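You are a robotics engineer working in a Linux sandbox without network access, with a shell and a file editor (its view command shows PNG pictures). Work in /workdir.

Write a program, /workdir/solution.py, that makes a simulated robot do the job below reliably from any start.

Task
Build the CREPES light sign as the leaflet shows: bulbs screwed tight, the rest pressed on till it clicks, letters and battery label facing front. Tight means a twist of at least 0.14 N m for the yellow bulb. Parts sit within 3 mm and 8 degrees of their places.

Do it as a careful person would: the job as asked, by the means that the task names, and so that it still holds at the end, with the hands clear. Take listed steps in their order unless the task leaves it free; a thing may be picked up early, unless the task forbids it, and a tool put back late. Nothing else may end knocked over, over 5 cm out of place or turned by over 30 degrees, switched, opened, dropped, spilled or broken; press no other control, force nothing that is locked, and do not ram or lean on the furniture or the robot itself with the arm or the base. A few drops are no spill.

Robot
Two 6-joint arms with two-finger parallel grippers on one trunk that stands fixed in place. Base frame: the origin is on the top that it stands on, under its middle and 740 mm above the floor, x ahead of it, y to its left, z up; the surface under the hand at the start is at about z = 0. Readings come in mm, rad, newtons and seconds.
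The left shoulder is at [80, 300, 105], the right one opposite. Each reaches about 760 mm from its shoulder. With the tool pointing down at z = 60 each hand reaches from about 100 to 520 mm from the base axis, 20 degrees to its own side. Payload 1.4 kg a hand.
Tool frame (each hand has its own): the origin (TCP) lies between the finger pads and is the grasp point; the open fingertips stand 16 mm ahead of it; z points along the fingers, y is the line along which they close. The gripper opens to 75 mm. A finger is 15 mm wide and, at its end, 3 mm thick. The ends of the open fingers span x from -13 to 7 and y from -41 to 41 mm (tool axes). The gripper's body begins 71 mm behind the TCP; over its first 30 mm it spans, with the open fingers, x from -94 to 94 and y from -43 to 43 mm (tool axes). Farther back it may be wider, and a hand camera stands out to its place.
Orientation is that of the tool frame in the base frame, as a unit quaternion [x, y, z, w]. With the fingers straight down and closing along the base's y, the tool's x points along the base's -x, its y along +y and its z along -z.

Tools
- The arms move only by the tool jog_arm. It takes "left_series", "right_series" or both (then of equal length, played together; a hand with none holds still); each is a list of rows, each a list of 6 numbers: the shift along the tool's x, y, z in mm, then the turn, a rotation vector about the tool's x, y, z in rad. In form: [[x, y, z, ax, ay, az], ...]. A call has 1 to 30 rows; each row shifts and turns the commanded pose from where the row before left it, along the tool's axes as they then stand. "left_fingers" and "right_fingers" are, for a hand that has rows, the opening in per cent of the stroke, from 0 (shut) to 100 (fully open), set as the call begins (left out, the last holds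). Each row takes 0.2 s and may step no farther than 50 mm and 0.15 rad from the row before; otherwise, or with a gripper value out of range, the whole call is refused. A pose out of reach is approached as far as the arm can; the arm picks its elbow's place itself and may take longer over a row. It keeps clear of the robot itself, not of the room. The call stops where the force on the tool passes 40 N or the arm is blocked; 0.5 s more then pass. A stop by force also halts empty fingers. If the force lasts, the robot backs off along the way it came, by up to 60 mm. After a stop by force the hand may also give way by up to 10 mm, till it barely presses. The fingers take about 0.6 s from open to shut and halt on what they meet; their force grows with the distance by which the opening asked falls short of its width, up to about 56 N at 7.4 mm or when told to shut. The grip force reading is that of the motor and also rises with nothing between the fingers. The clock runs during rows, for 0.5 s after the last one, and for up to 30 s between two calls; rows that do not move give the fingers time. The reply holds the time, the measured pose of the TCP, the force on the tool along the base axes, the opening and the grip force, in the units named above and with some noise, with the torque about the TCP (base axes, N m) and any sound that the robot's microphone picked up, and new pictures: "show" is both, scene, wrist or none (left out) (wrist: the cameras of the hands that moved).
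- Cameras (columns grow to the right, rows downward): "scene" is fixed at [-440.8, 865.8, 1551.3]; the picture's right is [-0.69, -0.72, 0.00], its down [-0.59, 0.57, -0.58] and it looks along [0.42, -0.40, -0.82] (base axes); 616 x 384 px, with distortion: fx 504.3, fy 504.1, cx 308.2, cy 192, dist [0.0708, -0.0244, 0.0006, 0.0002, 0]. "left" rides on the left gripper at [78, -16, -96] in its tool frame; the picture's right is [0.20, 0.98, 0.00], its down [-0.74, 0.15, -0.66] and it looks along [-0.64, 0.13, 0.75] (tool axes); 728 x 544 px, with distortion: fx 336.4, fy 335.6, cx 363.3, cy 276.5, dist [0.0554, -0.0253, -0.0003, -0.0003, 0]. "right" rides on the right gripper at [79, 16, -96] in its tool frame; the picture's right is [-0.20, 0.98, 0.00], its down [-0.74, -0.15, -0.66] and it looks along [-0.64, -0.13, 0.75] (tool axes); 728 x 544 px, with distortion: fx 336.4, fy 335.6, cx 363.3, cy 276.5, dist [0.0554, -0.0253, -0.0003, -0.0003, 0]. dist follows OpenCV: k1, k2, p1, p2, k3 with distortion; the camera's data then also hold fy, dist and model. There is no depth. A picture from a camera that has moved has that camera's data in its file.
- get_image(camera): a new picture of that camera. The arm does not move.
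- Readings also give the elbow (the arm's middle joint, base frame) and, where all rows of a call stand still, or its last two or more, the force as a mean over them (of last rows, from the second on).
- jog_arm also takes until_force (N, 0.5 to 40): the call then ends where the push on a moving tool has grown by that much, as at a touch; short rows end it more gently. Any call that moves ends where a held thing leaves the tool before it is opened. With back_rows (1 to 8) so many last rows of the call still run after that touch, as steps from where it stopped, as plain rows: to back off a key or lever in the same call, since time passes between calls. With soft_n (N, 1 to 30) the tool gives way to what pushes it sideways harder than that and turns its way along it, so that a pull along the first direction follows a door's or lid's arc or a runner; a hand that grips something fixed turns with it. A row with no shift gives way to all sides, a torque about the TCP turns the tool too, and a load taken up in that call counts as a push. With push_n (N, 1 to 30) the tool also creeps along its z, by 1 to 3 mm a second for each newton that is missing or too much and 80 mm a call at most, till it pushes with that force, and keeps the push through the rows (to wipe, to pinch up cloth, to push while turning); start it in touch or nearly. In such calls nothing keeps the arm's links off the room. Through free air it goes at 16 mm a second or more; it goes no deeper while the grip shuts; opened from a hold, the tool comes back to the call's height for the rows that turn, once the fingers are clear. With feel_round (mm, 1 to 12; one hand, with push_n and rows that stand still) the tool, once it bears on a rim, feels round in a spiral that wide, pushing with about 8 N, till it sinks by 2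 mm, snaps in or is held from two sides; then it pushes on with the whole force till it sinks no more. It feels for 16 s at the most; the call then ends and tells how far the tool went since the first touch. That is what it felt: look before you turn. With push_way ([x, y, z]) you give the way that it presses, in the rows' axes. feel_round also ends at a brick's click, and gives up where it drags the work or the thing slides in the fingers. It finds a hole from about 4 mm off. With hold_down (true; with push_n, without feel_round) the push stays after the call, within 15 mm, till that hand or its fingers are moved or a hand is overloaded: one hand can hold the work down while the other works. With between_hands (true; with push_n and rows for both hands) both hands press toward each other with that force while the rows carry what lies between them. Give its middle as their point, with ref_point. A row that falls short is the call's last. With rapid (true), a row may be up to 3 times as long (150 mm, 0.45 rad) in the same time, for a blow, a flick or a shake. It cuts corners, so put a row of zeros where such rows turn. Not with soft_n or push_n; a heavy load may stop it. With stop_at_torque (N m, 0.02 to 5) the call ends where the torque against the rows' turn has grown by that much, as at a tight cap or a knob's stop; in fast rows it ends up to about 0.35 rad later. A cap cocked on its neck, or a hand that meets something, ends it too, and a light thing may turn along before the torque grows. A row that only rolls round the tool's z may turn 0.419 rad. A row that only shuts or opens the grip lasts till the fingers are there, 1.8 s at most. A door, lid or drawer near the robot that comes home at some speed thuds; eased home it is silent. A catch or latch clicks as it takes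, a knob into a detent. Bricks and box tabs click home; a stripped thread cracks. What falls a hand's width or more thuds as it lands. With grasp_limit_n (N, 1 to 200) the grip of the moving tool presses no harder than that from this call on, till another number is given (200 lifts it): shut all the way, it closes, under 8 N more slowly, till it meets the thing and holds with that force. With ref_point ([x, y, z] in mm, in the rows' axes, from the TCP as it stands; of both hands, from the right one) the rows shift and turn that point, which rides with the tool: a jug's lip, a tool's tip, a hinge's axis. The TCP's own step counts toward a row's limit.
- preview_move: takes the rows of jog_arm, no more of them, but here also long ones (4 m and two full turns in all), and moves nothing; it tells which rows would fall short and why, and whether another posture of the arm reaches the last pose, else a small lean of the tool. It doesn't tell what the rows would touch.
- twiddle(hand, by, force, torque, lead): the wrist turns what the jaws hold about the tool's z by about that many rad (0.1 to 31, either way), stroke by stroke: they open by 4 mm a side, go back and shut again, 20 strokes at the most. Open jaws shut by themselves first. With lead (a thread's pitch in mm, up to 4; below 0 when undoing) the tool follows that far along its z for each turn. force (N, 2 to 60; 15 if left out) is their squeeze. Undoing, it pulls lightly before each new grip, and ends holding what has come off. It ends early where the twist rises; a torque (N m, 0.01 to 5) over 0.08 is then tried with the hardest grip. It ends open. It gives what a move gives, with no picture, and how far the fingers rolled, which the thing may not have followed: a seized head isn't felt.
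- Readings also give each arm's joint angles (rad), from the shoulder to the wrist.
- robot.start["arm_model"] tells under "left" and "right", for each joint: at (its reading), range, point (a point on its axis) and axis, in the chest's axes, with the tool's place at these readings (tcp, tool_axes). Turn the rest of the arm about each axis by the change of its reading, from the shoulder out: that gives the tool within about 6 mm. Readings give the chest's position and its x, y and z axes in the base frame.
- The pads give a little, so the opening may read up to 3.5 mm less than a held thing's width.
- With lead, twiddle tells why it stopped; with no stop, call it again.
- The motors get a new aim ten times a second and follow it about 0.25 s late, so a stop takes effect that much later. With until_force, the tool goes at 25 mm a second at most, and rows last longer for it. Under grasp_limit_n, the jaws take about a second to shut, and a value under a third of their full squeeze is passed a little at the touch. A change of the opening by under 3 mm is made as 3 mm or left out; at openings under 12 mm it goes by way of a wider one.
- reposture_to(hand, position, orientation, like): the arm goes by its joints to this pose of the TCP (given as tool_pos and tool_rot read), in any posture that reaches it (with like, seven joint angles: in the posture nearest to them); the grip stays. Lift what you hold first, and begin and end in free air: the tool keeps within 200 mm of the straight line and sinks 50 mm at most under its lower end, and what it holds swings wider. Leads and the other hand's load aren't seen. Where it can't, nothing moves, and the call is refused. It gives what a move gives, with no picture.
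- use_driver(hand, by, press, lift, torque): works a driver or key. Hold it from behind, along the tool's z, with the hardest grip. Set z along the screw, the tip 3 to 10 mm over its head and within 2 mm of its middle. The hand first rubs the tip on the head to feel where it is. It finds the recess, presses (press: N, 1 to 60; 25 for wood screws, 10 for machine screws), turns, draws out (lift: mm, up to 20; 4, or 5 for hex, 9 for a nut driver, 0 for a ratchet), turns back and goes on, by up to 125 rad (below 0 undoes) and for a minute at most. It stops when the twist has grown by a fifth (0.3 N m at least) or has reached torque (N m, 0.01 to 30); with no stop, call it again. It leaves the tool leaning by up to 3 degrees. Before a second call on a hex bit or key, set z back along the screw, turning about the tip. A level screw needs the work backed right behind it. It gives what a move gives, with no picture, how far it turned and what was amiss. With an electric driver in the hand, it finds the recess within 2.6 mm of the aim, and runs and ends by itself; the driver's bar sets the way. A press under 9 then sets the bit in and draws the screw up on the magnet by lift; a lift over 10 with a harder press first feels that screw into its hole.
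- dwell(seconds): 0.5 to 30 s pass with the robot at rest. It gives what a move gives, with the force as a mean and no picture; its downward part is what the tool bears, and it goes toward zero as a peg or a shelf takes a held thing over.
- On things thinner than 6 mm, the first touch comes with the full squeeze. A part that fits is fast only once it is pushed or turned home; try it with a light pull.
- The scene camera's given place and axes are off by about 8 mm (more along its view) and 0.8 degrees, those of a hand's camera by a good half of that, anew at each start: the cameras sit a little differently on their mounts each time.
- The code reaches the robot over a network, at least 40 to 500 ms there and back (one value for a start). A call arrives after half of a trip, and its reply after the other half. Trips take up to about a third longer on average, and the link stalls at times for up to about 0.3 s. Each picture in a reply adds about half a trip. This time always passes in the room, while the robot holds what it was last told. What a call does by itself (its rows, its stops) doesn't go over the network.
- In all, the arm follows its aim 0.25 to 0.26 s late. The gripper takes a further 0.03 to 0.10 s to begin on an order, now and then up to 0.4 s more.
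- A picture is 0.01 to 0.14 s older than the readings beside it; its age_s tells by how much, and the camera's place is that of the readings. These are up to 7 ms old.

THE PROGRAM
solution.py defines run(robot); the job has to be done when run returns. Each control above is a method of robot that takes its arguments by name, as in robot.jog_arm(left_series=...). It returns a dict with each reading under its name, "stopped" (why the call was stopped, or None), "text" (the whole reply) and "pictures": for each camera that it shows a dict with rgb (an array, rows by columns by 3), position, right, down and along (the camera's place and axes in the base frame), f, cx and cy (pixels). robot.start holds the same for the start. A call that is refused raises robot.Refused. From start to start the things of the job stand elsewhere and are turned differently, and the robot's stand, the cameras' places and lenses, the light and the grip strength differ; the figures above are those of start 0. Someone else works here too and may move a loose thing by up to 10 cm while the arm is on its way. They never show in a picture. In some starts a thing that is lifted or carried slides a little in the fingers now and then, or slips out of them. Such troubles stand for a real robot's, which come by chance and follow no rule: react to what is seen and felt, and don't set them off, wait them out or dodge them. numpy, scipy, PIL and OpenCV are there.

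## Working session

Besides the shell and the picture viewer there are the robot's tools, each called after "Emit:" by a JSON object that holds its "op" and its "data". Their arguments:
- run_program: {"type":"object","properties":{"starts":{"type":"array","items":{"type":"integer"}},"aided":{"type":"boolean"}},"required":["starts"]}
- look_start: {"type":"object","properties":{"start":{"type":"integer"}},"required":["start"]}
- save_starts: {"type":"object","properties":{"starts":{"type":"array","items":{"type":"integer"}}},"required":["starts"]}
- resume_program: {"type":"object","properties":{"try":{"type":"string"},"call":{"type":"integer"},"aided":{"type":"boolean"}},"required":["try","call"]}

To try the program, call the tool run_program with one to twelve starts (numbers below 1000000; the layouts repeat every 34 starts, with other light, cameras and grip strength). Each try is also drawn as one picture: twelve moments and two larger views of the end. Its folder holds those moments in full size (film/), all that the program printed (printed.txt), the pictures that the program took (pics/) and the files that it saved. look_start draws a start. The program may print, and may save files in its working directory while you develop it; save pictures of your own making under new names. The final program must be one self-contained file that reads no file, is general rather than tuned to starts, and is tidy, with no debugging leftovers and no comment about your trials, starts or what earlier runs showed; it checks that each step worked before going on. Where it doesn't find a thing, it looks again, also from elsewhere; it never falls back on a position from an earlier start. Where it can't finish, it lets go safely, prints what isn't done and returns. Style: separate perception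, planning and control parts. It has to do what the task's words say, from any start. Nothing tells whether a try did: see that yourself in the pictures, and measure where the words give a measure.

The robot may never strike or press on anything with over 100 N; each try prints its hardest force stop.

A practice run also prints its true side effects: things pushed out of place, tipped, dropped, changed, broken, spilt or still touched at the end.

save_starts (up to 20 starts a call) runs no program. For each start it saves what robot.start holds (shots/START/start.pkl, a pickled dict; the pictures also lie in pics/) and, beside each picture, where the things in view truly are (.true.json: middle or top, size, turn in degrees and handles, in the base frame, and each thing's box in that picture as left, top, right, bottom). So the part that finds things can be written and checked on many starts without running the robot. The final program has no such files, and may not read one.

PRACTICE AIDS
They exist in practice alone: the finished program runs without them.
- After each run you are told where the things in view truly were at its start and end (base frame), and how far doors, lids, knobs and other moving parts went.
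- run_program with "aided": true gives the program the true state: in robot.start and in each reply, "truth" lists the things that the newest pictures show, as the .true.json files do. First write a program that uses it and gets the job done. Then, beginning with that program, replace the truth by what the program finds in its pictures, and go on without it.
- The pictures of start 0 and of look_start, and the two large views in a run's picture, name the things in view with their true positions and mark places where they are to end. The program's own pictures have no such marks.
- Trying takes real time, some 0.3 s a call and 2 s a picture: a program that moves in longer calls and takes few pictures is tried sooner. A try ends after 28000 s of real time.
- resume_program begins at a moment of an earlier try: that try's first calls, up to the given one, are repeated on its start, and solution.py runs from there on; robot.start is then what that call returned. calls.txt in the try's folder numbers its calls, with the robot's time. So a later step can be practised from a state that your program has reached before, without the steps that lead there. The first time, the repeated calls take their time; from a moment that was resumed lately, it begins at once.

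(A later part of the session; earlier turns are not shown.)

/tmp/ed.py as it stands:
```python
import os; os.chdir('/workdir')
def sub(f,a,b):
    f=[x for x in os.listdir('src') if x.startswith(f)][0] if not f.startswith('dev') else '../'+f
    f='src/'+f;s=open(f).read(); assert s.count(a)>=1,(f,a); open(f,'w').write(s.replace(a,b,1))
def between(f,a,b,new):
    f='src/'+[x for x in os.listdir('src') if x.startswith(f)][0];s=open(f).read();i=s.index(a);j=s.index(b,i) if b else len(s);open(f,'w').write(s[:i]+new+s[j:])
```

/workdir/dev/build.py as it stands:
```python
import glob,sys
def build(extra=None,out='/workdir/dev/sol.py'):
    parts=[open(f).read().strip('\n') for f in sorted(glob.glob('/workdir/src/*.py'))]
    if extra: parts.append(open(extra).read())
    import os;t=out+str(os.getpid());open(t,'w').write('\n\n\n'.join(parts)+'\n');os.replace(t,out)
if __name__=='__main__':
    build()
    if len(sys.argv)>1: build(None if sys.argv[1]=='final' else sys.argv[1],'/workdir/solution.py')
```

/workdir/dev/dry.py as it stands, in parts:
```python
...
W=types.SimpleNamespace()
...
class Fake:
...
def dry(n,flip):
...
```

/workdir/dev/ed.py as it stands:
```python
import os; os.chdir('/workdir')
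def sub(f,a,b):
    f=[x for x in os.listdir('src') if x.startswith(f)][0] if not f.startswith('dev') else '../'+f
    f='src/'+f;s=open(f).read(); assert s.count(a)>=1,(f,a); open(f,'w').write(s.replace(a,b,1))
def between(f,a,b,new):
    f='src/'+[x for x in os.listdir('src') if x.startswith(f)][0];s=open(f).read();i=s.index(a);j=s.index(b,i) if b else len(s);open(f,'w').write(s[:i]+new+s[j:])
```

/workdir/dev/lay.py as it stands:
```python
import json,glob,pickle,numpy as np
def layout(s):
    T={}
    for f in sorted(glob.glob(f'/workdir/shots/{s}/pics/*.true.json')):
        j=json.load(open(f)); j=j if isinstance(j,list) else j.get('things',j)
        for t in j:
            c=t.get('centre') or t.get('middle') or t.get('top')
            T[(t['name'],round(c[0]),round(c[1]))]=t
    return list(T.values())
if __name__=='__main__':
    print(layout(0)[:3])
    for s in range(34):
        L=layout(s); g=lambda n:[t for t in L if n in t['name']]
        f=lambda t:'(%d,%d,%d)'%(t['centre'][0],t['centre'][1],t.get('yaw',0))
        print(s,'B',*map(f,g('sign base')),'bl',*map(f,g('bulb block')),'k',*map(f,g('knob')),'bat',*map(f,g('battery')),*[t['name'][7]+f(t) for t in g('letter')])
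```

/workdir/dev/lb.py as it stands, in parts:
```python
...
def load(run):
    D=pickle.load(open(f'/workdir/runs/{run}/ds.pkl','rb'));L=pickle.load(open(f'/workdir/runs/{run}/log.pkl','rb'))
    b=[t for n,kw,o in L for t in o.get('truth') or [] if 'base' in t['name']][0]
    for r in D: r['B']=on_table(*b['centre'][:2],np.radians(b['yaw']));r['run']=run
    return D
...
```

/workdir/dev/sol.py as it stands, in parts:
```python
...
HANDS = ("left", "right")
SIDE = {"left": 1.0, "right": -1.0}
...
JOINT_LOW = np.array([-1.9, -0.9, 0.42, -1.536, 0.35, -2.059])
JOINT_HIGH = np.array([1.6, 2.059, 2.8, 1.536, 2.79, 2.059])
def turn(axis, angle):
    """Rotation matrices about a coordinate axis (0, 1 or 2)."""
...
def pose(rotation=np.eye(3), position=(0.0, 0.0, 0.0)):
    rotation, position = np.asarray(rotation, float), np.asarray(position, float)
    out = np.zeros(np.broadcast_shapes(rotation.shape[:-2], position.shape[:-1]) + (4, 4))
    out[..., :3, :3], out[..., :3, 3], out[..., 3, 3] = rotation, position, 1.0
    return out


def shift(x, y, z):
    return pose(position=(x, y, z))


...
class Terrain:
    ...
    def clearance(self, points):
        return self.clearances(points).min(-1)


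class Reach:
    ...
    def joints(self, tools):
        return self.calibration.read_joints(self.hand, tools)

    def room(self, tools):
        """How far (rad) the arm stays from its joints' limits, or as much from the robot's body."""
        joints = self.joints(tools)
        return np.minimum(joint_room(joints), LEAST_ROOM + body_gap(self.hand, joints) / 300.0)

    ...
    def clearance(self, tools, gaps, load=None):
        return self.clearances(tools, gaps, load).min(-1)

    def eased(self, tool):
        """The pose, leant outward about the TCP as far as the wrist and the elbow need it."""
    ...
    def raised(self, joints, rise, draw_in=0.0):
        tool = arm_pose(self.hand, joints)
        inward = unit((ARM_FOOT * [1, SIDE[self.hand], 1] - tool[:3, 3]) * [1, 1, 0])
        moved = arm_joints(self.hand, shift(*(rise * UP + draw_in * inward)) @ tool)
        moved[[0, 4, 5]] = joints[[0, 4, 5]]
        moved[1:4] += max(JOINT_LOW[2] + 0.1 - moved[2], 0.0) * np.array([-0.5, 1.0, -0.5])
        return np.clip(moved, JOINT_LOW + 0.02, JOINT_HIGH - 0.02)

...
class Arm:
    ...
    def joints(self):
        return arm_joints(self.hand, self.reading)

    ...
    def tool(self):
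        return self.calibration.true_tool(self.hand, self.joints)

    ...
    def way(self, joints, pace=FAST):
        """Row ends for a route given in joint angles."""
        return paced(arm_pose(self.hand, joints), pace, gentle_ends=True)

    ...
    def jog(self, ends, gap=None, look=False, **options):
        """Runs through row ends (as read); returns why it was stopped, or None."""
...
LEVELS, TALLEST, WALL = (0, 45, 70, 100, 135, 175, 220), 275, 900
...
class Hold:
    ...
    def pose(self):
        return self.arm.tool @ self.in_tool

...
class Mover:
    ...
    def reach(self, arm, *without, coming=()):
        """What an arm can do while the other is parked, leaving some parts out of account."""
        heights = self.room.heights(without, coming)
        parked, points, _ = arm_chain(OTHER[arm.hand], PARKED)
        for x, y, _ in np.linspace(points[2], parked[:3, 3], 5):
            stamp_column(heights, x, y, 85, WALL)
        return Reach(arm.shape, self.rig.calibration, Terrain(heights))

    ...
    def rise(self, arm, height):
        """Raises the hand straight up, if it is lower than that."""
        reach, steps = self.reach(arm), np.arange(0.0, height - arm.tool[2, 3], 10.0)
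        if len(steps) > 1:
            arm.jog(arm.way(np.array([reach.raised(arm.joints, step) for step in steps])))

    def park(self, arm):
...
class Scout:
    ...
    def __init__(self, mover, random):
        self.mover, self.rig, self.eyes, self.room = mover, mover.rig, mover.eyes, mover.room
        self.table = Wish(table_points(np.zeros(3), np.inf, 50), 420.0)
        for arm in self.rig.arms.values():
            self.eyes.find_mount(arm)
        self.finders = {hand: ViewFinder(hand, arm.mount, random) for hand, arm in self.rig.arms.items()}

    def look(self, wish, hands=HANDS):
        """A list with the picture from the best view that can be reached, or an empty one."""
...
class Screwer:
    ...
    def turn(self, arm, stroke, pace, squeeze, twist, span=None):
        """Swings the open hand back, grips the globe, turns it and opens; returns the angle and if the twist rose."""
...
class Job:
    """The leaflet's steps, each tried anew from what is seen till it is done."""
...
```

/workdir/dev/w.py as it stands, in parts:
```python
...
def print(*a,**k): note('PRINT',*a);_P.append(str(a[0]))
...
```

```bash
cd /workdir; cat src/70*.py src/86*.py src/66*.py
```

```text
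# ----------------------------------------------------------------------------------------------
# Control: the arms
# ----------------------------------------------------------------------------------------------

MOST_ROWS = 30
SWIFT, FAST, STEADY, SLOW = (90.0, 0.28), (46.0, 0.14), (22.0, 0.07), (8.0, 0.03)
# How far a joint's aim runs ahead before it follows (rad), and how hard it then presses (N m per rad).
SLACK, STIFFNESS = np.radians([0.1, 0.4, 0.4, 0.3, 0.4, 0.2]), np.array([330.0, 330.0, 330.0, 13.0, 13.0, 13.0])


class Setback(Exception):
    """A step did not go as planned; the caller looks again and plans anew."""


def paced(poses, pace, gentle_ends=False):
    """Row ends along a stack of poses (the first left out), at most a pace (mm, rad) apart."""
    steps = to_step(inverse(poses[:-1]) @ poses[1:])
    lengths = np.maximum(np.linalg.norm(steps[:, :3], axis=1) / pace[0], np.linalg.norm(steps[:, 3:], axis=1) / pace[1])
    marks = np.concatenate([[0.0], np.cumsum(lengths + 1e-9)])
    sizes = np.ones(int(np.ceil(marks[-1])))
    if gentle_ends:
        sizes = np.concatenate([[0.4], sizes, [0.4]])
    ends = []
    for mark in np.cumsum(sizes) / sizes.sum() * marks[-1]:
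        k = min(np.searchsorted(marks, mark), len(poses) - 1) - 1
        ends.append(blend(poses[k], poses[k + 1], (mark - marks[k]) / (marks[k + 1] - marks[k])))
    return ends


class Arm:
    """One arm: its readings, its true pose, and moves given as true poses."""

    def __init__(self, rig, hand):
        self.rig, self.hand, self.calibration = rig, hand, rig.calibration
        self.shape = HandShape(hand)
        self.aim = self.reading
        self.mount, self.mount_support = None, 0.0

    def value(self, name):
        return self.rig.reply[f"{self.hand}_{name}"]

    @property
    def reading(self):
        return pose(Rotation.from_quat(self.value("tool_rot")).as_matrix(), self.value("tool_pos"))

    @property
    def joints(self):
        return arm_joints(self.hand, self.reading)

    @property
    def tool(self):
        return self.calibration.true_tool(self.hand, self.joints)

    @property
    def gap(self):
        return self.value("finger_gap")

    def joints_for(self, tool):
        return self.calibration.read_joints(self.hand, tool)

    def as_read(self, tool):
        return arm_pose(self.hand, self.joints_for(tool))

    def bearing(self, tool, point, force):
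        """What to add to the joints' aim so that the tool, held up at a pose, exerts a force at a point."""
        _, points, axes = arm_chain(self.hand, self.joints_for(tool))
        return 1e-3 * np.sum(np.cross(point - points, force) * axes, -1) / STIFFNESS

    def astray(self, end):
        """Whether the tool is farther from a row end than the joints' slack explains."""
        distance, angle = apart(self.reading, end)
        return distance > 9.0 or angle > 0.06

    @property
    def strained(self):
        """Whether the force on the tool is more than the joints' friction explains."""
        return norm(self.value("wrist_force")) > 12.0

    def line(self, start, end, pace):
        """Row ends for a straight move between true poses."""
        return paced(np.array([self.as_read(start), self.as_read(end)]), pace)

    def way(self, joints, pace=FAST):
        """Row ends for a route given in joint angles."""
        return paced(arm_pose(self.hand, joints), pace, gentle_ends=True)

    def rows(self, ends, longest):
        """The rows that lead from the present aim through these poses."""
        rows = []
        for start, end in zip([self.aim] + ends, ends):
            stops = [start] + paced(np.array([start, end]), longest)
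            rows += [to_step(inverse(a) @ b).round(5).tolist() for a, b in zip(stops, stops[1:])]
        return rows

    def jog(self, ends, gap=None, look=False, **options):
        """Runs through row ends (as read); returns why it was stopped, or None."""
        rows = self.rows(ends, (147.0, 0.44) if options.get("rapid") else (49.0, 0.148))
        if gap is not None:
            options[f"{self.hand}_fingers"] = float(np.clip(100 * gap / STROKE, 0, 100))
        for chunk in np.array_split(np.arange(len(rows)), -(-len(rows) // MOST_ROWS)):
            if look and chunk[-1] == len(rows) - 1:
                options["show"] = "wrist"
            reply = self.rig.call("jog_arm", **{f"{self.hand}_series": [rows[k] for k in chunk]}, **options)
            halted = reply["stopped"] or next((key for key in reply if "out of reach" in key), None)
            if halted:
                self.aim = self.reading
                return reply["stopped"] or (halted if self.astray(ends[-1]) else None)
        self.aim = ends[-1]
        return None

    def resume(self):
        """Takes the aim back to where the tool is, after it has not got to a row end."""
        self.jog([self.reading])
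        if self.astray(self.aim):
            self.aim = self.reading

    def grip(self, gap, **options):
        return self.jog([self.aim], gap, **options)

    def correct(self, tool, pace=SLOW, look=False):
        """Moves the aim by as much as the tool is off a true pose."""
        ends = paced(np.array([self.aim, self.aim @ inverse(self.reading) @ self.as_read(tool)]), pace)
        return self.jog(ends + ends[-1:] * look, look=look)


class Descent:
    """Comes down to tool poses the same way each time, so that the joints' slack repeats and can be allowed for."""

    def __init__(self, arm, tool):
        back = arm.joints_for(shift(0, 0, 7.0) @ tool) - arm.joints_for(tool)
        self.arm, self.back = arm, np.copysign(np.maximum(np.abs(back), 2.4 * SLACK), back)
        self.lag, self.hovers = -np.copysign(SLACK, back), 0

    def aim_for(self, tool, extra=0.0):
        return arm_pose(self.arm.hand, self.arm.joints_for(tool) + self.lag + extra)

    def hover(self, tool, look=True):
        """Goes to a pose in free air and notes how far the joints stay behind; returns what stopped it, or None."""
        over, end = self.aim_for(tool, self.back), self.aim_for(tool)
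        ends = paced(np.array([self.arm.aim, over]), (12.0, 0.04)) + [over] + paced(np.array([over, end]), (4.0, 0.03))
        stopped = self.arm.jog(ends + [end], look=look)
        if not stopped and self.arm.astray(end):
            self.arm.resume()
            return "something is in the way"
        self.hovers += 1
        self.lag += (arm_joints(self.arm.hand, self.arm.aim) - self.arm.joints - self.lag) * (0.8 if self.hovers == 1 else 0.55)
        return stopped

    def sink(self, tool):
        return self.arm.jog(paced(np.array([self.arm.aim, self.aim_for(tool)]), (4.0, 0.03)))

    def bear(self, tool, point, force):
        """Aims so that the tool, held up at a pose, presses straight down at a point with that force."""
        start, end = self.arm.aim, self.aim_for(tool, self.arm.bearing(tool, point, -force * UP))
        return self.arm.jog([blend(start, end, share) for share in (0.3, 0.6, 0.8, 1.0, 1.0)])


class Rig:
    """The robot: its two arms, its last reply and what is known of its errors."""

    def __init__(self, robot):
        self.robot, self.reply, self.heard = robot, robot.start, ""
        self.calibration = Calibration()
        self.arms = {hand: Arm(self, hand) for hand in HANDS}

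    def call(self, name, **arguments):
        try:
            self.reply = getattr(self.robot, name)(**arguments)
        except self.robot.Refused as refusal:
            raise Setback(f"a move was refused: {refusal}") from None
        self.heard += str(self.reply.get("heard") or "")
        return self.reply

    @property
    def clicked(self):
        return "snap" in self.heard or "click" in self.heard

    def links(self, seeing):
        """Sets of points whose hulls hold the robot's post and arms, but for one arm's wrist and hand."""
        cube = np.array(list(product((-1.0, 1.0), repeat=3)))
        chains = [(np.array([[0.0, 0.0, 20.0], [-220.0, 0.0, 600.0]]), 32.0)]
        for hand, arm in self.arms.items():
            tool, points, _ = arm_chain(hand, self.calibration.true_joints(hand, arm.joints))
            chain = np.vstack([points[0] * [1, 1, 0.3], points[1:5], carry(tool, [-40.0, 0.0, -30.0])])
            chains.append((chain[:4] if arm is seeing else chain, 42.0))
        for chain, radius in chains:
            for start, end in zip(chain, chain[1:]):
                yield (np.linspace(start, end, 8)[:, None] + radius * cube).reshape(-1, 3)

    def shot(self, hand):
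        """A hand's picture: that of the last reply if it has one, else a new one."""
        if hand not in (self.reply.get("pictures") or {}):
            self.arms[hand].jog([self.arms[hand].aim], look=True)
        return self.reply["pictures"][hand]
# ----------------------------------------------------------------------------------------------
# Planning: which part to move next, and how
# ----------------------------------------------------------------------------------------------

NEIGHBOURHOOD = 210.0


def lift_at(thing):
    """How far a part has to go straight up from where it rests."""
    if thing.seat:
        return thing.seat.lead + 8.0
    return 24.0 if thing.kind.name == "bulb" or carry(thing.pose, thing.kind.shell)[:, 2].min() > 15.0 else 12.0


def label_shows(frames):
    """Whether the hands' cameras can see the front of a battery that has these poses."""
    sideways = np.sum(frames[..., :2, 1] * unit(frames[..., :2, 3]), -1) > -0.1
    return sideways & (np.abs(frames[..., 2, 2]) > 0.9) | (frames[..., 2, 1] < -0.9)


class Strategist:
    """Plans transfers and drags for the parts as the room now holds them."""

    def __init__(self, room, kinds, reaches, random):
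        self.room, self.kinds, self.reaches, self.random = room, kinds, reaches, random
        self.daring = 0

    def station_at(self, seat, cost=0.0):
        return Station(self.kinds[seat.kind].alike(self.room.calibration.base @ seat.frame), seat.lead + 10.0, cost, seat)

    def layovers(self, thing, seat=None):
        """The stations at which a part can be left on its way to a seat."""
        kind = thing.kind
        if kind.name == "bulb":
            return [self.station_at(other, 0.5) for other in self.room.empty_seats(kind) if other is not seat]
        present = nearest_rest(kind, thing.pose)[0]
        rests = [rest for number, rest in enumerate(kind.rests) if number < kind.layovers or rest is present]
        stations = [Station(shift(*place, 0) @ SPINS @ rest, 12.0,
                            0.002 * max(0.0, 110.0 - width) + self.random.uniform(0, 0.01 + 0.1 * self.daring))
                    for place, width in self.room.free_spots(thing) for rest in rests if width > 62 or abs(rest[2, 2]) > 0.9]
        if kind.name == "battery" and not thing.oriented:
            for station in stations:
                station.cost += 1.5 * ~label_shows(station.poses)
        return stations

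    def _chain(self, thing, layovers, goals, **options):
        here = Station(thing.kind.alike(thing.pose), lift_at(thing), seat=thing.seat)
        return TransferPlanner(thing.kind, self.reaches(thing), here, layovers, goals, thing.shunned, **options).plan()

    def to_seat(self, things, seat):
        """The part with the cheapest chain of transfers to a seat, and that chain (empty if there is none)."""
        plans = [(*self._chain(thing, self.layovers(thing, seat), [self.station_at(seat)],
                               fewest=2 if seat.kind == "battery" and not thing.oriented else 1), thing) for thing in things]
        _, chain, thing = min(plans, key=lambda plan: (plan[0], foot_distance(plan[2].middle)))
        return thing, chain

    def coming(self, thing):
        """The parts that will be on the base by the time that a part has its turn."""
        seats = self.room.seats[:self.room.seats.index(self.room.empty_seats(thing.kind)[-1])]
        return [Thing(self.kinds[seat.kind], self.room.calibration.base @ seat.frame) for seat in seats]

    def gets_hemmed_in(self, thing):
        """Whether the sign, as it grows, will stand in the way of a part that lies near it."""
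        loose = [other for other in self.room.things if not other.seat]
        off_base = np.abs(carry(inverse(self.room.calibration.base), thing.middle)[:2]) - [210.0, 75.0]
        return off_base.max() < 150.0 and not good_grips(self.reaches(*loose, coming=self.coming(thing)), thing.kind, thing.pose)

    def aside(self, thing, place):
        """A transfer that leaves a part lying well away from a place, or None."""
        goals = [station for station in self.layovers(thing) if norm((station.poses[0, :3, 3] - place)[:2]) > NEIGHBOURHOOD + 40.0]
        for station in goals:
            station.cost += 0.5 * (carry(station.poses[0], thing.kind.shell)[:, 2].max() > 45.0)
        chain = goals and self._chain(thing, [], goals, later_reaches=self.reaches(thing, coming=self.coming(thing)))[1]
        return chain[0] if chain else None

    def drag(self, thing, anyhow=False):
        """A drag that brings a lying part to or toward where it can be taken well, or (anyhow) elsewhere; or None."""
        kind, frame = thing.kind, thing.pose
        if kind.name == "bulb" or carry(frame, kind.shell)[:, 2].max() > 45.0 or thing.seat:
            return None
        reaches, later = self.reaches(thing), self.reaches(thing, coming=self.coming(thing))
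        planner = DragPlanner(kind, frame, Terrain(self.room.heights([thing])), later, self.random)
        rankings = [planner.to_grips, planner.toward_grips] + [planner.anywhere] * anyhow
        return next(filter(None, (drag_along(reaches, kind, frame, pull) for ranking in rankings for pull in ranking())), None)

    def neighbours(self, thing, place):
        """The other loose parts near a place, the nearest first."""
        others = [other for other in self.room.things if other is not thing and not other.seat and other.kind.name != "bulb"]
        others.sort(key=lambda other: norm((other.middle - place)[:2]))
        return [other for other in others if norm((other.middle - place)[:2]) < NEIGHBOURHOOD]
# ----------------------------------------------------------------------------------------------
# Planning: turning a bulb, and drawing a far part nearer
# ----------------------------------------------------------------------------------------------

SWEEP_STEP = np.radians(5.0)


def sinking(tools, sunk, deepest):
    """The poses of a stroke as they follow the thread down from that deep."""
    depths = sunk + np.arange(len(tools)) * SWEEP_STEP * THREAD_PITCH / (2 * np.pi)
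    return pose(position=-np.outer(np.minimum(depths, deepest), UP)) @ tools


def longest_stroke(reach, axis, tool, gap):
    """The poses of the longest clockwise turn that a tool pose can make about a frame's z, from wherever."""
    tools = axis @ pose(turn(2, -SWEEP_STEP * np.arange(144))) @ inverse(axis) @ tool
    free = (reach.room(tools) > 0.05) & (reach.joints(tools)[:, 2] > 0.6)
    free[free] = reach.clearance(tools[free], gap) > 2.0
    labels, count = ndimage.label(free)
    return tools[labels == 1 + np.argmax(np.bincount(labels)[1:])][:46] if count else tools[:0]


def best_stroke(reaches, bulb, gap, tried):
    """The hand and the tool poses that turn a standing bulb with the fewest strokes and the least lean."""
    options = []
    for hand, lean in product(HANDS, np.radians(np.arange(-48, 49, 4))):
        tool = bulb @ pose(turn(1, np.pi + lean), GLOBE_CENTRE * UP) @ shift(0, 0, -2)
        tools = longest_stroke(reaches[hand], bulb, tool, gap)
        options.append((len(tools) * 0.75 ** tried.count(hand) - 20 * abs(lean), hand, tools))
    return max(options, key=lambda option: option[0])[1:]


@dataclass
class Drag:
    """A tool pose with the shut fingertips on top of a part, and the pull along the table."""
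    hand: str
    tool: np.ndarray
    pull: np.ndarray


def pressing_place(kind, frame, way):
    """A flat place on top of a part, so far behind its middle that it does not tip when it is drawn along a way."""
    heights = np.zeros(MAP_SHAPE, np.int16)
    stamp_points(heights, carry(frame, kind.skin))
    low, high = cv2.erode(heights, disc(2)), cv2.dilate(heights, disc(2))
    cells = np.argwhere((low > 0.5 * heights.max()) & (high - low <= 6))
    places = np.c_[MAP_CORNER + MAP_CELL * (cells + 0.5), heights[tuple(cells.T)] - 1.0]
    wanted = carry(frame, kind.model.middle) - 0.45 * heights.max() * way
    return places[norm(places - wanted, axis=1).argmin()]


def pressing_tools(hand, place):
    """Tool poses in which the shut fingertips touch a place from above, and how awkward each is."""
    outward = place - ARM_FOOT * [1, SIDE[hand], 1]
    aside, tilt, roll = np.mgrid[-0.9:0.91:0.45, -0.9:1.31:0.1, -2:3].reshape(3, -1)
    rotations = turn(2, np.arctan2(outward[1], outward[0]) + aside) @ turn(1, np.pi - tilt) @ turn(2, roll * np.pi / 4)
    front, back = FINGER[0][1:3], FINGER[1][2]
    tips = carry(pose(rotations), [(x, y, FINGER[0][0]) for x in front for y in (-2.8, 2.8)])
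    weights = np.exp(-tips[..., 2:] + tips[..., 2:].min(1, keepdims=True))
    lowest = np.sum(tips * weights, 1) / weights.sum(1)
    steep = carry(pose(rotations), [back, 0.0, FINGER[1][0]])[:, 2] > lowest[:, 2] + 8.0
    return pose(rotations, place - lowest)[steep], (np.abs(tilt) + 0.15 * np.abs(aside) + 0.02 * np.abs(roll))[steep]


def drag_along(reaches, kind, frame, pull):
    """The handiest way to draw a part along the table by a pull, or None."""
    place, options = pressing_place(kind, frame, unit(pull)), []
    for hand, reach in reaches.items():
        tools, costs = pressing_tools(hand, place)
        ends = np.stack([tools, shift(*pull) @ tools])
        roomy = reach.lifting_room(ends, 12.0).min(0) > 0.04
        tools, costs = tools[roomy], costs[roomy]
        if len(tools):
            along = pose(position=np.outer(np.linspace(0, 1, 2 + int(norm(pull) / 25)), pull))[:, None] @ tools
            clear = np.minimum(reach.clearance(along, 0.0).min(0), reach.entry_clearance(tools, 0.0))
            costs = np.where((clear > 3.0) & (reach.room(along).min(0) > 0.04), costs + 0.005 * np.maximum(14 - clear, 0) ** 2, np.inf)
            options.append((costs.min(), Drag(hand, tools[costs.argmin()], pull)))
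    cost, drag = min(options, key=lambda option: option[0], default=(np.inf, None))
    return drag if np.isfinite(cost) else None


class DragPlanner:
    """Where a lying part can slide to, and which of these places it had best be drawn to."""

    SPAN, STEP = 45, 10.0

    def __init__(self, kind, frame, terrain, reaches, random):
        self.kind, self.frame, self.terrain, self.reaches = kind, frame, terrain, reaches
        self.outline = carry(frame, kind.shell) * [1, 1, 0] + 9 * UP
        self.lanes = [np.outer(np.arange(0, 381, 20), turn(2, angle)[:, 0])
                      for angle in (random.uniform() + np.arange(24)) * np.pi / 12]
        self.lanes = [pulls[np.logical_and.accumulate(self._free(pulls))] for pulls in self.lanes]
        self.pulls = np.concatenate([pulls[2:] for pulls in self.lanes])

    def _free(self, pulls):
        return self.terrain.clearance(self.outline + pulls[..., None, :]) >= min(self.terrain.clearance(self.outline), 8.0)

    def _grips(self, pull):
        return min(good_grips(self.reaches, self.kind, shift(*pull) @ self.frame), 6)

    def to_grips(self):
        """The pulls after which the part can be taken well, the best first."""
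        options = []
        for pulls in self.lanes:
            grips = [self._grips(pull) for pull in pulls]
            options += [(norm(pulls[k]) / 250.0 - 0.1 * sum(grips[k - 1:k + 1]), pulls[k])
                        for k in range(2, len(pulls)) if min(grips[k - 1:k + 1])]
        return [pull for _, pull in sorted(options, key=lambda option: option[0])]

    def toward_grips(self):
        """The pulls that shorten the way, round what lies between, to a place where it can be taken well."""
        grid = self.STEP * np.moveaxis(np.mgrid[-self.SPAN:self.SPAN + 1, -self.SPAN:self.SPAN + 1, :1][..., 0], 0, -1)
        free = np.array([self._free(row) for row in grid])
        labels = ndimage.label(free, np.ones((3, 3)))[0]
        steps = np.full(free.shape, np.inf)
        for cell in 3 * np.argwhere((labels == labels[self.SPAN, self.SPAN])[::3, ::3]):
            steps[tuple(cell)] = 0.0 if self._grips(grid[tuple(cell)]) > 2 else np.inf
        for _ in range(2 * self.SPAN):
            steps = np.minimum(steps, ndimage.minimum_filter(np.where(free, steps, np.inf), 3) + 1)
        left = steps[tuple(self.SPAN + np.round(self.pulls[:, :2] / self.STEP).astype(int).T)]
        return [self.pulls[k] for k in np.argsort(left) if left[k] < steps[self.SPAN, self.SPAN] - 3]

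    def anywhere(self):
        """All pulls, the long ones that end at a handy distance from an arm first."""
        handiness = -np.abs(foot_distance(carry(self.frame, self.kind.model.middle) + self.pulls) - 360.0)
        return self.pulls[np.argsort(-handiness - 0.5 * np.minimum(norm(self.pulls, axis=1), 240.0))]
```

```bash
cd /workdir; cat dev/dry.py; cat dev/rp.py; cat dev/w.py; python3 - <<'E'
import pickle
for s in range(34):
    d=pickle.load(open(f'/workdir/shots/{s}/start.pkl','rb'))
    l,r=d['left_tool_pos'],d['right_tool_pos']
    if abs(l[0]-397)>30 or abs(r[0]-397)>30: print(s,l,r,d['left_joint angles'],d['right_joint angles'])
E
```

```text
"""dry run: python3 dry.py [-v] layouts... ; kinematic robot, true-pose eyes"""
from u import *
import sol,builtins,traceback,types
from lay import layout
V='-v' in sys.argv
W=types.SimpleNamespace()
def say(*a):
    W.log.append(' '.join(map(str,a)))
    if V: builtins.print('%4d'%W.robot.t,*a,flush=True)
sol.print=lambda *a:(W.bad.append(str(a[0])),say('PRINT',*a))
sol.DRAG_PRESS=0.
class Fake:
    class Refused(Exception): pass
    def __init__(s):
        s.T={h:pose(turn(1,np.pi),[397,298*SIDE[h],132]) for h in HANDS};s.gap={h:75. for h in HANDS};s.t=0;s.n=0;s.pics=0;s.start=s.reply(None)
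    def reply(s,stopped):
        o={'left_wrist_force':[0,0,0],'right_wrist_force':[0,0,0],'stopped':stopped,'pictures':{h:None for h in HANDS}}
        for h in HANDS: o.update({h+'_tool_pos':s.T[h][:3,3].copy(),h+'_tool_rot':Rotation.from_matrix(s.T[h][:3,:3]).as_quat(),h+'_finger_gap':s.gap[h]})
        return o
    def jog_arm(s,**kw):
        h=[h for h in HANDS if h+'_series' in kw][0];s.t+=.8;s.n+=1;s.pics+='show' in kw
        if h+'_fingers' in kw:
            g=kw[h+'_fingers']*.75;s.gap[h]=W.width-1 if g==0 and 'grasp_limit_n' in kw else g;s.t+=.7
        for r in kw[h+'_series']:
            new=s.T[h]@from_step(np.array(r));s.t+=.2
            if 'stop_at_torque' in kw:
                W.turned-=Rotation.from_matrix(new[:3,:3]@s.T[h][:3,:3].T).as_rotvec()[2]
                if W.turned>19: W.turned=19;return s.reply('the torque grew')
            W.sweep+=[blend(s.T[h],new,k) for k in (.33,.66,1)];s.T[h]=new;q=arm_joints(h,new)
            if joint_room(q)<-.05: W.warn.add('joint%d'%np.argmin(np.minimum(q-JOINT_LOW,JOINT_HIGH-q)));say('joint limit',h,np.degrees(q).round())
            if body_gap(h,q)<-3: W.warn.add('body');say('body',h,body_gap(h,q))
        collide(s,h);return s.reply(None)
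def collide(s,h):
    T=np.array(W.sweep);W.sweep=[];job=W.job;hold=job.mover.hold
    if not job.rig.calibration.sightings or sys._getframe(4).f_code.co_name=='bear': return
    H=W.true.copy();sh=job.rig.arms[h].shape
    for t in job.room.things+job.room.lost:
        if not(hold and t is hold.thing) and t is not W.target: stamp_points(H,carry(t.pose,t.kind.skin))
    for n,P in (('hand',carry(T,sh.opened(s.gap[h]))),('arm',sh.arm(arm_joints(h,T))))+((('load',carry(T,carry(hold.in_tool,hold.thing.kind.shell))),) if hold and hold.arm.hand==h and sys._getframe(4).f_code.co_name in('move','travel') else ()):
        P=P[9:] if n=='load' and len(P)>9 and hold.thing.kind.name=='bulb' else P;d=(P[...,2]-H[map_cells(P)]);k=np.unravel_index(d.argmin(),d.shape)
        if d.min()<-3: W.warn.add('HIT-'+n);say('HIT',n,h,P[k].round(),d.min().round(),[sys._getframe(k).f_code.co_name for k in (4,5,6,7)])
def mount(s,arm):
    y=-SIDE[arm.hand];R=np.array([[-.2*y,.98,0],[-.74,-.15*y,-.66],[-.64,-.13*y,.75]]).T
    arm.mount=pose(Rotation.from_matrix(R).as_matrix(),[78,16*y,-96]);arm.mount_support=1
Eyes.find_mount=mount
class Pic:
    def __init__(s,arm): s.arm=arm;s.camera=arm.tool@arm.mount
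    def pixels_of(s,p): return p
    def shows(s,p): return np.ones(len(p))
Eyes.picture=lambda s,arm:Pic(arm)
def survey(s):
    K=s.eyes.kinds;L=W.L;room=s.room;b=[t for t in L if 'sign base' in t['name']][0];C=s.rig.calibration
    C.values[-3:]=*b['centre'][:2],np.radians(b['yaw']);C.sightings=[None]
    for t in L:
        n=t['name'];c=t['centre'];T=on_table(c[0],c[1],np.radians(t['yaw']))
        k=K[n[7].upper()] if 'letter' in n else K['battery'] if 'battery' in n else K['knob'] if 'knob' in n else K['bulb'] if 'yellow' in n else None
        if k and room.lacks(k) and not any(norm(o.middle[:2]-c[:2])<10 for o in room.things): room.enter(Thing(k,T@k.rests[0]))
    for k in K.values():
        if room.lacks(k): W.warn.add('truth lacks '+k.name)
    H=cv2.dilate(truemap([t for t in L if 'block' not in t['name']]),disc(8))[::2,::2];lv=np.array(LEVELS+(TALLEST,))
    room.ceiling[:]=lv[np.searchsorted(lv,np.minimum(H,TALLEST))];room.ceiling[:52]=TALLEST
    W.true=np.zeros(MAP_SHAPE,np.int16)
    for arm in s.rig.arms.values(): s.mover.rise(arm,325)
    W.robot.t=100;W.true=truemap(L);stamp_points(W.true,carry(C.base,room.base_skin))
Scout.survey=survey
Scout.look_round=lambda s,w,any_rest=False:(say('look round',len(s.look(w))),setattr(W,'word',W.word+'?'))
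def find_lost(s):
    for t in list(s.room.lost):
        for arm in s.rig.arms.values(): s.mover.rise(arm,125.)
        s.look(Wish(table_points(t.middle,130,26),270));s.room.lost.remove(t);s.room.enter(Thing(t.kind,t.pose))
Scout.find_lost=find_lost
Eyes.find_nearby=lambda s,p,k,g,*a:(Fit(g,None,1.,99,99),g)
def label(s,p,frame):
    m=s.kinds['battery'].model.middle;true=frame@shift(*m)@pose(W.flip)@shift(*-m)
    if unit(p.camera[:3,3]-carry(true,[0,-14,56]))@-true[:3,1]>.2: W.flip=np.eye(3);return true
Eyes.read_label=label
def sight(s,arm,thing,source): thing.pose=source;return source
Mover.sight=sight;Mover.regard=lambda s,p:None
Fitter.locate=lambda s,p,seat:s.rig.calibration.base@seat.frame
Eyes.find_on_seat=lambda s,p,k,seat,place:-W.turned/19*11.5
def wrapm(cls,name,before):
    old=getattr(cls,name)
    def new(s,*a,**k): before(s,*a,**k);return old(s,*a,**k)
    setattr(cls,name,new)
def lean(T): return '%d'%np.degrees(np.arccos(np.clip(-T[2,2],-1,1)))
def take(s,t,tr):
    W.width=tr.grip.width;W.turned=0;W.word+=('+'+t.kind.name[0] if sys._getframe(3).f_code.co_name=='move_aside' else '')+tr.hand[0]+(lean(tr.grip.tool) if tr.station.seat else '')
    say('take',t.kind.name,tr.hand,t.middle.round(),lean(tr.source@tr.grip.tool),'->',tr.target[:3,3].round(),lean(tr.target@tr.grip.tool),'up' if tr.target[2,2]>.9 else 'lying')
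wrapm(Mover,'take',take)
wrapm(Mover,'sight',lambda s,a,t,*x:setattr(W,'target',t));wrapm(Screwer,'inspect',lambda s,a,t:setattr(W,'target',t))
wrapm(Mover,'travel',lambda s,*a,**k:setattr(W,'target',None))
wrapm(Mover,'drag',lambda s,t,d:(say('drag',t.kind.name,d.hand,t.middle.round(),d.pull.round(),lean(d.tool)),setattr(W,'word',W.word+'~%s%s/%d'%(t.kind.name[0],lean(d.tool),norm(d.pull)))))
wrapm(Descent,'bear',lambda s,*a:setattr(s.arm.rig,'heard','snap'))
wrapm(Screwer,'turn',lambda s,arm,st,*a,**k:(setattr(W,'width',39),setattr(W,'word',W.word+'.')))
wrapm(Job,'fill',lambda s,seat:setattr(W,'word',W.word+' '+seat.kind[:2]+':'))
def dry(n,flip):
    W.__dict__.update(L=layout(n),robot=Fake(),log=[],bad=[],warn=set(),word='',turned=0,width=0,flip=turn(1,np.pi*flip));t=time.process_time()
    W.sweep=[];W.target=None;job=W.job=Job(W.robot)
    try: job.build()
    except Setback as x: W.bad.append('STOP '+str(x))
    except Exception: traceback.print_exc()
    left=[s.name for s in job.open_seats()]
    builtins.print(n,'OK' if not left else 'FAIL %s'%left,'%ds %dc %dp cpu%d'%(W.robot.t,W.robot.n,W.robot.pics,time.process_time()-t),W.word.replace('.',''),*W.warn,len(W.bad),*sorted(set(W.bad))[:3],flush=True)
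    return job
if __name__=='__main__':
    for n in [int(a) for a in sys.argv[1:] if a!='-v'] or range(34): dry(n%34,(n+n//34)%2)
"""replay(run, stop): runs the program offline on a logged try; own=True uses the try's own solution.py. Returns (namespace, job)."""
from u import *
class Halt(BaseException): pass
class Replay:
    class Refused(Exception): pass
    def __init__(s,run,stop): s.L=loadlog(run);s.i=0;s.stop=stop;s.start=s.full(s.L[0][2]);s.warned=False
    def full(s,o): return {**o,'pictures':{h:withrgb(p) for h,p in o['pictures'].items()}}
    def jog_arm(s,**kw):
        s.i+=1
        if s.i>=min(len(s.L),s.stop+1): raise Halt
        old=s.L[s.i][1]
        if not s.warned and (set(old)!=set(kw) or any(np.shape(old[k])!=np.shape(kw[k]) for k in kw)): print('diverged at',s.i);s.warned=True
        return s.full(s.L[s.i][2])
def replay(run,stop,own=True,patch=None):
    code=open(f'/workdir/runs/{run}/solution.py').read() if own else open('/workdir/dev/sol.py').read()+open('/workdir/dev/w.py').read()
    import types;m=types.ModuleType('m');sys.modules['m']=m;ns=m.__dict__;exec(compile(code,'replayed','exec'),ns);jobs=[]
    ns['hook'](ns['Job'],'__init__',lambda s,*a:jobs.append(s))
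    if patch: patch(m)
    try: ns['run'](Replay(run,stop))
    except Halt: pass
    return m,jobs[0]
import sys,time,traceback,pickle,re,os,builtins
np.set_printoptions(precision=1,suppress=True,linewidth=200)
_D=np.array([1,1,1,57.3,57.3,57.3]);_N=[];_S={'i':0,'t':0}
def note(*a): _N.append('%d %.0fs '%(_S['i'],_S['t'])+' '.join('%.2f'%x if isinstance(x,float) else str(x) for x in a))
_P=[];CAP=2300
class Cap(BaseException): pass
def print(*a,**k): note('PRINT',*a);_P.append(str(a[0]))
class Rec:
    def __init__(s,robot): s.r=robot;s.start=robot.start;s.Refused=robot.Refused;s.log=[('start',{},s.slim(robot.start))]
    def slim(s,o): return {**o,'pictures':{h:{k:v for k,v in p.items() if k!='rgb'} for h,p in (o.get('pictures') or {}).items()}}
    def __getattr__(s,name):
        def f(**kw):
            if _S['t']>CAP or len(_P)>24: raise Cap
            o=getattr(s.r,name)(**kw);s.log.append((name,kw,s.slim(o)));_S.update(i=len(s.log)-1,t=o.get('time',0))
            extra=[l for l in o['text'].split('\n') if not re.match(r'(time|left_|right_|chest|\w+ joints allow|stops so far|truth)',l)]
            if extra: note('  REPLY',' | '.join(extra)[:260])
            return o
        return f
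def hook(cls,name,after,before=None):
    old=getattr(cls,name)
    def new(self,*a,**k):
        b=before(self,*a,**k) if before else None
        r=old(self,*a,**k)
        try: after(self,r,b,*a,**k)
        except Exception as x: note('hook',name,repr(x))
        return r
    setattr(cls,name,new)
def tru(rig,name,p):
    w={'bulb':'yellow'}.get(name,name if len(name)>1 else 'letter '+name.lower());T=[t for t in rig.reply.get('truth',[]) if w in t['name']]
    if not T: return ''
    t=min(T,key=lambda t:norm(np.array(t['centre'])-p));return 'TRUE %s yaw %s tilt %s'%(t['centre'],t['yaw'],t['tilt'])
hook(Scout,'look',lambda s,r,b,w,*a:note('look',w.distance,*[(p.arm.hand,p.camera[:3,3].round().tolist()) for p in r]))
hook(Eyes,'search_base',lambda s,f,b,p:f and note('  base',p.arm.hand,f.support,f.count))
hook(Scout,'_study',lambda s,r,b,*a,**k:note('things',*['%s(%d,%d)%.1f%s'%(t.kind.name[:3],*t.middle[:2],t.credit,'' if nearest_rest(t.kind,t.pose)[0] is t.kind.rests[0] else '*') for t in s.room.things if t not in b]),lambda s,*a,**k:list(s.room.things))
hook(Strategist,'to_seat',lambda s,r,b,th,seat:note('PLAN',seat.name,r[0].middle.round(),*['%s/%d>%s%s'%(c.hand[0],57.3*np.arccos(-c.grip.tool[2,2].clip(-1,1)),c.target[:3,3].round(),'u' if c.target[2,2]>.9 else 'l') for c in r[1]],'cpu %.1f'%(time.process_time()-b)),lambda *a:time.process_time())
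hook(Strategist,'aside',lambda s,c,b,t,p:note('ASIDE',t.kind.name,t.middle.round(),c and '%s>%s'%(c.hand[0],c.target[:3,3].round())))
hook(Strategist,'drag',lambda s,d,b,t,*a:note('DRAG',t.kind.name,t.middle.round(),*a,d and '%s %s %d'%(d.hand,d.pull.round(),57.3*np.arccos(-d.tool[2,2])),'cpu %.1f'%(time.process_time()-b)),lambda *a:time.process_time())
hook(Eyes,'find_nearby',lambda s,r,b,p,k,g,*a:note('  sight',k.name,r[0].support,r[0].count,to_step(inverse(g)@p.camera@r[0].seen_from)*_D))
hook(Eyes,'find_held',lambda s,r,b,p,k,g:note('  held','SLID' if r[1] else '',to_step(r[0]@inverse(g))*_D,'gap',p.gap,*['%.2f/%d'%(f.support,f.count) for f in _S.pop('fits',[])]))
hook(Eyes,'measure_held',lambda s,r,b,*a:_S.setdefault('fits',[]).append(r))
hook(Eyes,'read_label',lambda s,r,b,p,f:note('  label',None if r is None else (r[2,2].round(),(r[:3,1]@f[:3,1]).round())))
hook(Mover,'take',lambda s,r,b,t,tr:note('  took',s.hold.arm.gap,to_step(s.hold.in_tool@tr.grip.tool)*_D,'F',s.hold.arm.value('wrist_force')))
hook(Mover,'put_down',lambda s,r,b,t:note('  put'))
hook(Mover,'drag',lambda s,r,b,t,d:note('  dragged to',t.middle.round()))
def _loc(s,r,b,p,seat):
    h=s.mover.hold
    e=to_step(inverse(r@pose(turn(2,heading(inverse(r)@h.pose)*h.thing.kind.round)))@h.pose)*_D if h else ''
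    note('  seat',e,'%.2f/%d'%(_S['m'].support,_S['m'].count),'moved',(inverse(b)@r)[:3,3],tru(s.rig,h.thing.kind.name,r[:3,3]) if h else '')
hook(Eyes,'measure',lambda s,r,*a,**k:_S.update(m=r));hook(Eyes,'measure_base',lambda s,r,*a,**k:_S.update(m=r));hook(Fitter,'locate',_loc,lambda s,p,seat:s.rig.calibration.base@seat.frame)
hook(Fitter,'align',lambda s,r,*a:_S.update(goal=r,mover=s.mover))
hook(Calibration,'release_base',lambda *a:note('BASE RELEASED'))
def _err(): h=_S['mover'].hold;return to_step(inverse(_S['goal'])@h.pose)*_D,h.arm.value('wrist_force')
hook(Descent,'sink',lambda s,r,b,t:note('  sink',*_err()))
hook(Descent,'bear',lambda s,r,b,t,p,f:note('  bear',f,*_err()))
hook(Screwer,'inspect',lambda s,r,b,a,t:note('  bulb left',r[1],'%.2f/%d'%(_S['m'].support,_S['m'].count),tru(s.rig,'bulb',t.middle)))
hook(Screwer,'turn',lambda s,r,b,a,st,p,sq,tw,**k:note('  turn',sq,len(st),'%.0f deg'%(57.3*r[0]),r[1],_S.get('tq')))
def _jog(s,r,b,ends,gap=None,look=False,**o):
    if 'stop_at_torque' in o: _S['tq']='tq %s F %s gf %s'%(s.value('torque'),s.value('wrist_force'),s.value('finger_force'))
    elif norm(s.value('wrist_force'))>14 and not sys._getframe(2).f_code.co_name=='bear': note('  FORCE',s.value('wrist_force'),sys._getframe(2).f_code.co_name)
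hook(Arm,'jog',_jog);hook(Arm,'resume',lambda *a:note('  RESUME'))
hook(Job,'fill',lambda s,r,b,seat:note('DONE' if seat not in s.open_seats() else 'FAILED',seat.name))
_run=run
def run(robot):
    robot=Rec(robot);t0=time.time();note(os.getcwd())
    try:
        if 'variant' in globals(): variant(robot)
        _run(robot)
    except Cap: note('CAP');_P.append('CAP')
    except Exception: note(traceback.format_exc());builtins.print(traceback.format_exc()[-500:])
    finally:
        note('real',time.time()-t0,'cpu',time.process_time());builtins.print(_N[-1],len(_P),'prints, last:',_P[-1:])
        if type(robot.r).__name__!="Replay": pickle.dump(robot.log,open('log.pkl','wb'));open('notes.txt','w').write('\n'.join(_N)+'\n')
1 [398.5, 297.5, 136.3] [230.4, -501.8, 131.1] [0.005, 0.436, 0.0, 1.246, 1.457, 1.566, 0.009] [-0.752, 0.082, 0.0, 1.716, 1.339, 1.578, -0.747]
12 [222.4, 505.9, 123.9] [397.9, -297.4, 131.1] [-0.78, 0.077, 0.0, 1.752, 1.316, 1.58, -0.777] [0.005, 0.435, 0.0, 1.269, 1.438, 1.566, 0.009]
18 [399.4, 297.6, 131.5] [240.7, -492.4, 131.1] [0.003, 0.435, 0.0, 1.265, 1.435, 1.566, 0.007] [-0.703, 0.091, 0.0, 1.707, 1.346, 1.58, -0.7]
19 [200.4, 621.8, 119.0] [397.2, -297.7, 131.0] [-1.047, 0.379, 0.0, 1.396, 1.361, 1.578, -1.044] [0.003, 0.433, 0.0, 1.272, 1.438, 1.566, 0.009]
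20 [236.4, 495.3, 118.7] [398.2, -297.9, 131.2] [-0.721, 0.089, 0.0, 1.759, 1.297, 1.58, -0.717] [0.003, 0.433, 0.0, 1.272, 1.433, 1.564, -0.002]
27 [236.4, 497.0, 131.3] [398.9, -298.0, 130.9] [-0.726, 0.087, 0.0, 1.71, 1.342, 1.578, -0.721] [0.003, 0.435, 0.0, 1.271, 1.433, 1.567, 0.007]
33 [396.9, 297.5, 132.4] [221.5, -507.1, 131.4] [0.003, 0.435, 0.0, 1.265, 1.447, 1.567, 0.01] [-0.784, 0.075, 0.0, 1.723, 1.344, 1.58, -0.782]
```

```bash
cd /workdir/dev; cat > e1.py <<'E'
from ed import *
sub('80','''        reach, steps = self.reach(arm), np.arange(0.0, height - arm.tool[2, 3], 10.0)
        if len(steps) > 1:
            arm.jog(arm.way(np.array([reach.raised(arm.joints, step) for step in steps])))
''','''        reach, here = self.reach(arm), arm.tool
        path = [reach.joints(reach.eased(shift(0, 0, step) @ here)) for step in np.arange(0.0, height - here[2, 3], 10.0)]
        if len(path) > 1:
            arm.jog(arm.way(np.clip(path, JOINT_LOW, JOINT_HIGH)))
''')
sub('81','''        for arm in self.rig.arms.values():
            self.mover.rise(arm, TALLEST + 50)
''','''        for arm in self.rig.arms.values():
            self.room.landmarks.append(0.93 * arm.tool[:2, 3])
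            self.mover.rise(arm, TALLEST + 50)
''')
E
python3 e1.py; python3 build.py
python3 - <<'E'
import re
s=open('/workdir/dev/dry.py').read()
s=s.replace("s.T={h:pose(turn(1,np.pi),[397,298*SIDE[h],132]) for h in HANDS};","d=pickle.load(open('/workdir/shots/%d/start.pkl'%W.n,'rb'));s.T={h:pose(Rotation.from_quat(d[h+'_tool_rot']).as_matrix(),d[h+'_tool_pos']) for h in HANDS};")
s=s.replace("    W.__dict__.update(L=layout(n)","    W.n=n;W.__dict__.update(L=layout(n)")
s=s.replace("import sol,builtins","import pickle,sol,builtins")
s=s.replace("    for arm in s.rig.arms.values(): s.mover.rise(arm,325)","    for arm in s.rig.arms.values(): room.landmarks.append(.93*arm.tool[:2,3]);s.mover.rise(arm,325)")
open('/workdir/dev/dry.py','w').write(s)
E
cat > t6.py <<'E'
from dry import *
for n in (0,1,12,18,19,20,27,33):
    W.n=n;W.__dict__.update(L=layout(n),robot=Fake(),log=[],bad=[],warn=set(),word='',turned=0,width=0,sweep=[],target=None)
    job=W.job=Job(W.robot);s=job.scout
    for arm in s.rig.arms.values():
        s.room.landmarks.append(.93*arm.tool[:2,3]);s.mover.rise(arm,325);print(n,arm.hand,arm.tool[:3,3].round(),arm.joints.round(2),job.mover.reach(arm).clearance(arm.tool,75.))
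    print([ (p.camera[:3,3].round().tolist()) for hand in HANDS[:1]*4+HANDS[1:]*4 for p in s.look(s.table,[hand])],W.warn,W.robot.t)
E
python3 t6.py; grep -n "JOINT_LOW\b.*=" ../src/*.py | head -3; cat lay.py | head -30
```

```text
0 left [397. 298. 322.] [0.   0.13 0.91 1.49 1.56 0.01] 18.6768283274926
0 right [ 398. -298.  321.] [0.   0.14 0.9  1.49 1.57 0.01] 18.6768283274926
[[35.0, 101.0, 409.0], [392.0, 206.0, 461.0], [257.0, -85.0, 484.0], [283.0, 253.0, 396.0], [89.0, -24.0, 516.0], [423.0, -212.0, 440.0], [297.0, -311.0, 484.0], [291.0, 2.0, 435.0]] set() 49.50000000000012
1 left [398. 298. 316.] [0.   0.15 0.9  1.5  1.56 0.01] 18.6768283274926
1 right [ 230. -502.  321.] [-0.75 -0.17  1.22  1.51  1.58 -0.75] 14.208284406818013
[[35.0, 101.0, 409.0], [392.0, 206.0, 461.0], [257.0, -85.0, 484.0], [283.0, 253.0, 396.0], [140.0, -16.0, 441.0], [423.0, -212.0, 440.0], [214.0, -344.0, 468.0], [290.0, 2.0, 435.0]] set() 51.10000000000014
12 left [222. 506. 324.] [-0.78 -0.18  1.22  1.51  1.58 -0.78] 16.390138654864888
12 right [ 398. -297.  321.] [0.   0.13 0.9  1.49 1.56 0.01] 18.6768283274926
[[35.0, 101.0, 409.0], [392.0, 206.0, 461.0], [257.0, -85.0, 484.0], [283.0, 253.0, 396.0], [89.0, -24.0, 516.0], [423.0, -212.0, 440.0], [297.0, -311.0, 484.0], [291.0, 2.0, 435.0]] set() 53.80000000000017
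18 left [399. 298. 322.] [0.   0.14 0.9  1.49 1.56 0.01] 18.6768283274926
18 right [ 241. -492.  321.] [-0.7  -0.16  1.21  1.51  1.58 -0.7 ] 14.756288557208638
[[35.0, 101.0, 409.0], [392.0, 206.0, 461.0], [257.0, -85.0, 484.0], [283.0, 253.0, 396.0], [140.0, -16.0, 441.0], [423.0, -212.0, 440.0], [214.0, -344.0, 468.0], [291.0, 2.0, 435.0]] set() 51.30000000000014
19 left [200. 622. 319.] [-1.05  0.13  0.95  1.51  1.58 -1.04] 9.620698957599263
19 right [ 397. -298.  321.] [0.   0.13 0.9  1.49 1.56 0.01] 18.6768283274926
[[35.0, 101.0, 409.0], [392.0, 206.0, 461.0], [257.0, -85.0, 484.0], [283.0, 253.0, 396.0], [89.0, -24.0, 516.0], [423.0, -212.0, 440.0], [297.0, -311.0, 484.0], [291.0, 2.0, 435.0]] set() 51.70000000000014
20 left [236. 495. 319.] [-0.72 -0.17  1.22  1.51  1.58 -0.72] 12.249452619708638
20 right [ 398. -298.  321.] [ 0.    0.14  0.9   1.49  1.56 -0.  ] 18.6768283274926
[[35.0, 101.0, 409.0], [392.0, 206.0, 461.0], [257.0, -85.0, 484.0], [283.0, 253.0, 396.0], [89.0, -24.0, 516.0], [423.0, -212.0, 440.0], [297.0, -311.0, 484.0], [291.0, 2.0, 435.0]] set() 50.90000000000013
27 left [236. 497. 321.] [-0.73 -0.16  1.21  1.51  1.58 -0.72] 14.756258039630513
27 right [ 399. -298.  321.] [0.   0.14 0.9  1.49 1.57 0.01] 18.6768283274926
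[[35.0, 101.0, 409.0], [392.0, 206.0, 461.0], [257.0, -85.0, 484.0], [283.0, 253.0, 396.0], [89.0, -24.0, 516.0], [423.0, -212.0, 440.0], [297.0, -311.0, 484.0], [291.0, 2.0, 435.0]] set() 50.90000000000013
33 left [397. 297. 322.] [0.   0.13 0.91 1.49 1.57 0.01] 18.6768283274926
33 right [ 222. -507.  321.] [-0.78 -0.18  1.23  1.51  1.58 -0.78] 13.975862531818013
[[35.0, 101.0, 409.0], [392.0, 206.0, 461.0], [257.0, -85.0, 484.0], [283.0, 253.0, 396.0], [141.0, -16.0, 441.0], [423.0, -212.0, 440.0], [214.0, -344.0, 468.0], [290.0, 2.0, 435.0]] set() 51.50000000000014
../src/10_geometry.py:14:JOINT_LOW = np.array([-1.9, -0.9, 0.42, -1.536, 0.35, -2.059])
import json,glob,pickle,numpy as np
def layout(s):
    T={}
    for f in sorted(glob.glob(f'/workdir/shots/{s}/pics/*.true.json')):
        j=json.load(open(f)); j=j if isinstance(j,list) else j.get('things',j)
        for t in j:
            c=t.get('centre') or t.get('middle') or t.get('top')
            T[(t['name'],round(c[0]),round(c[1]))]=t
    return list(T.values())
if __name__=='__main__':
    print(layout(0)[:3])
    for s in range(34):
        L=layout(s); g=lambda n:[t for t in L if n in t['name']]
        f=lambda t:'(%d,%d,%d)'%(t['centre'][0],t['centre'][1],t.get('yaw',0))
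        print(s,'B',*map(f,g('sign base')),'bl',*map(f,g('bulb block')),'k',*map(f,g('knob')),'bat',*map(f,g('battery')),*[t['name'][7]+f(t) for t in g('letter')])
```

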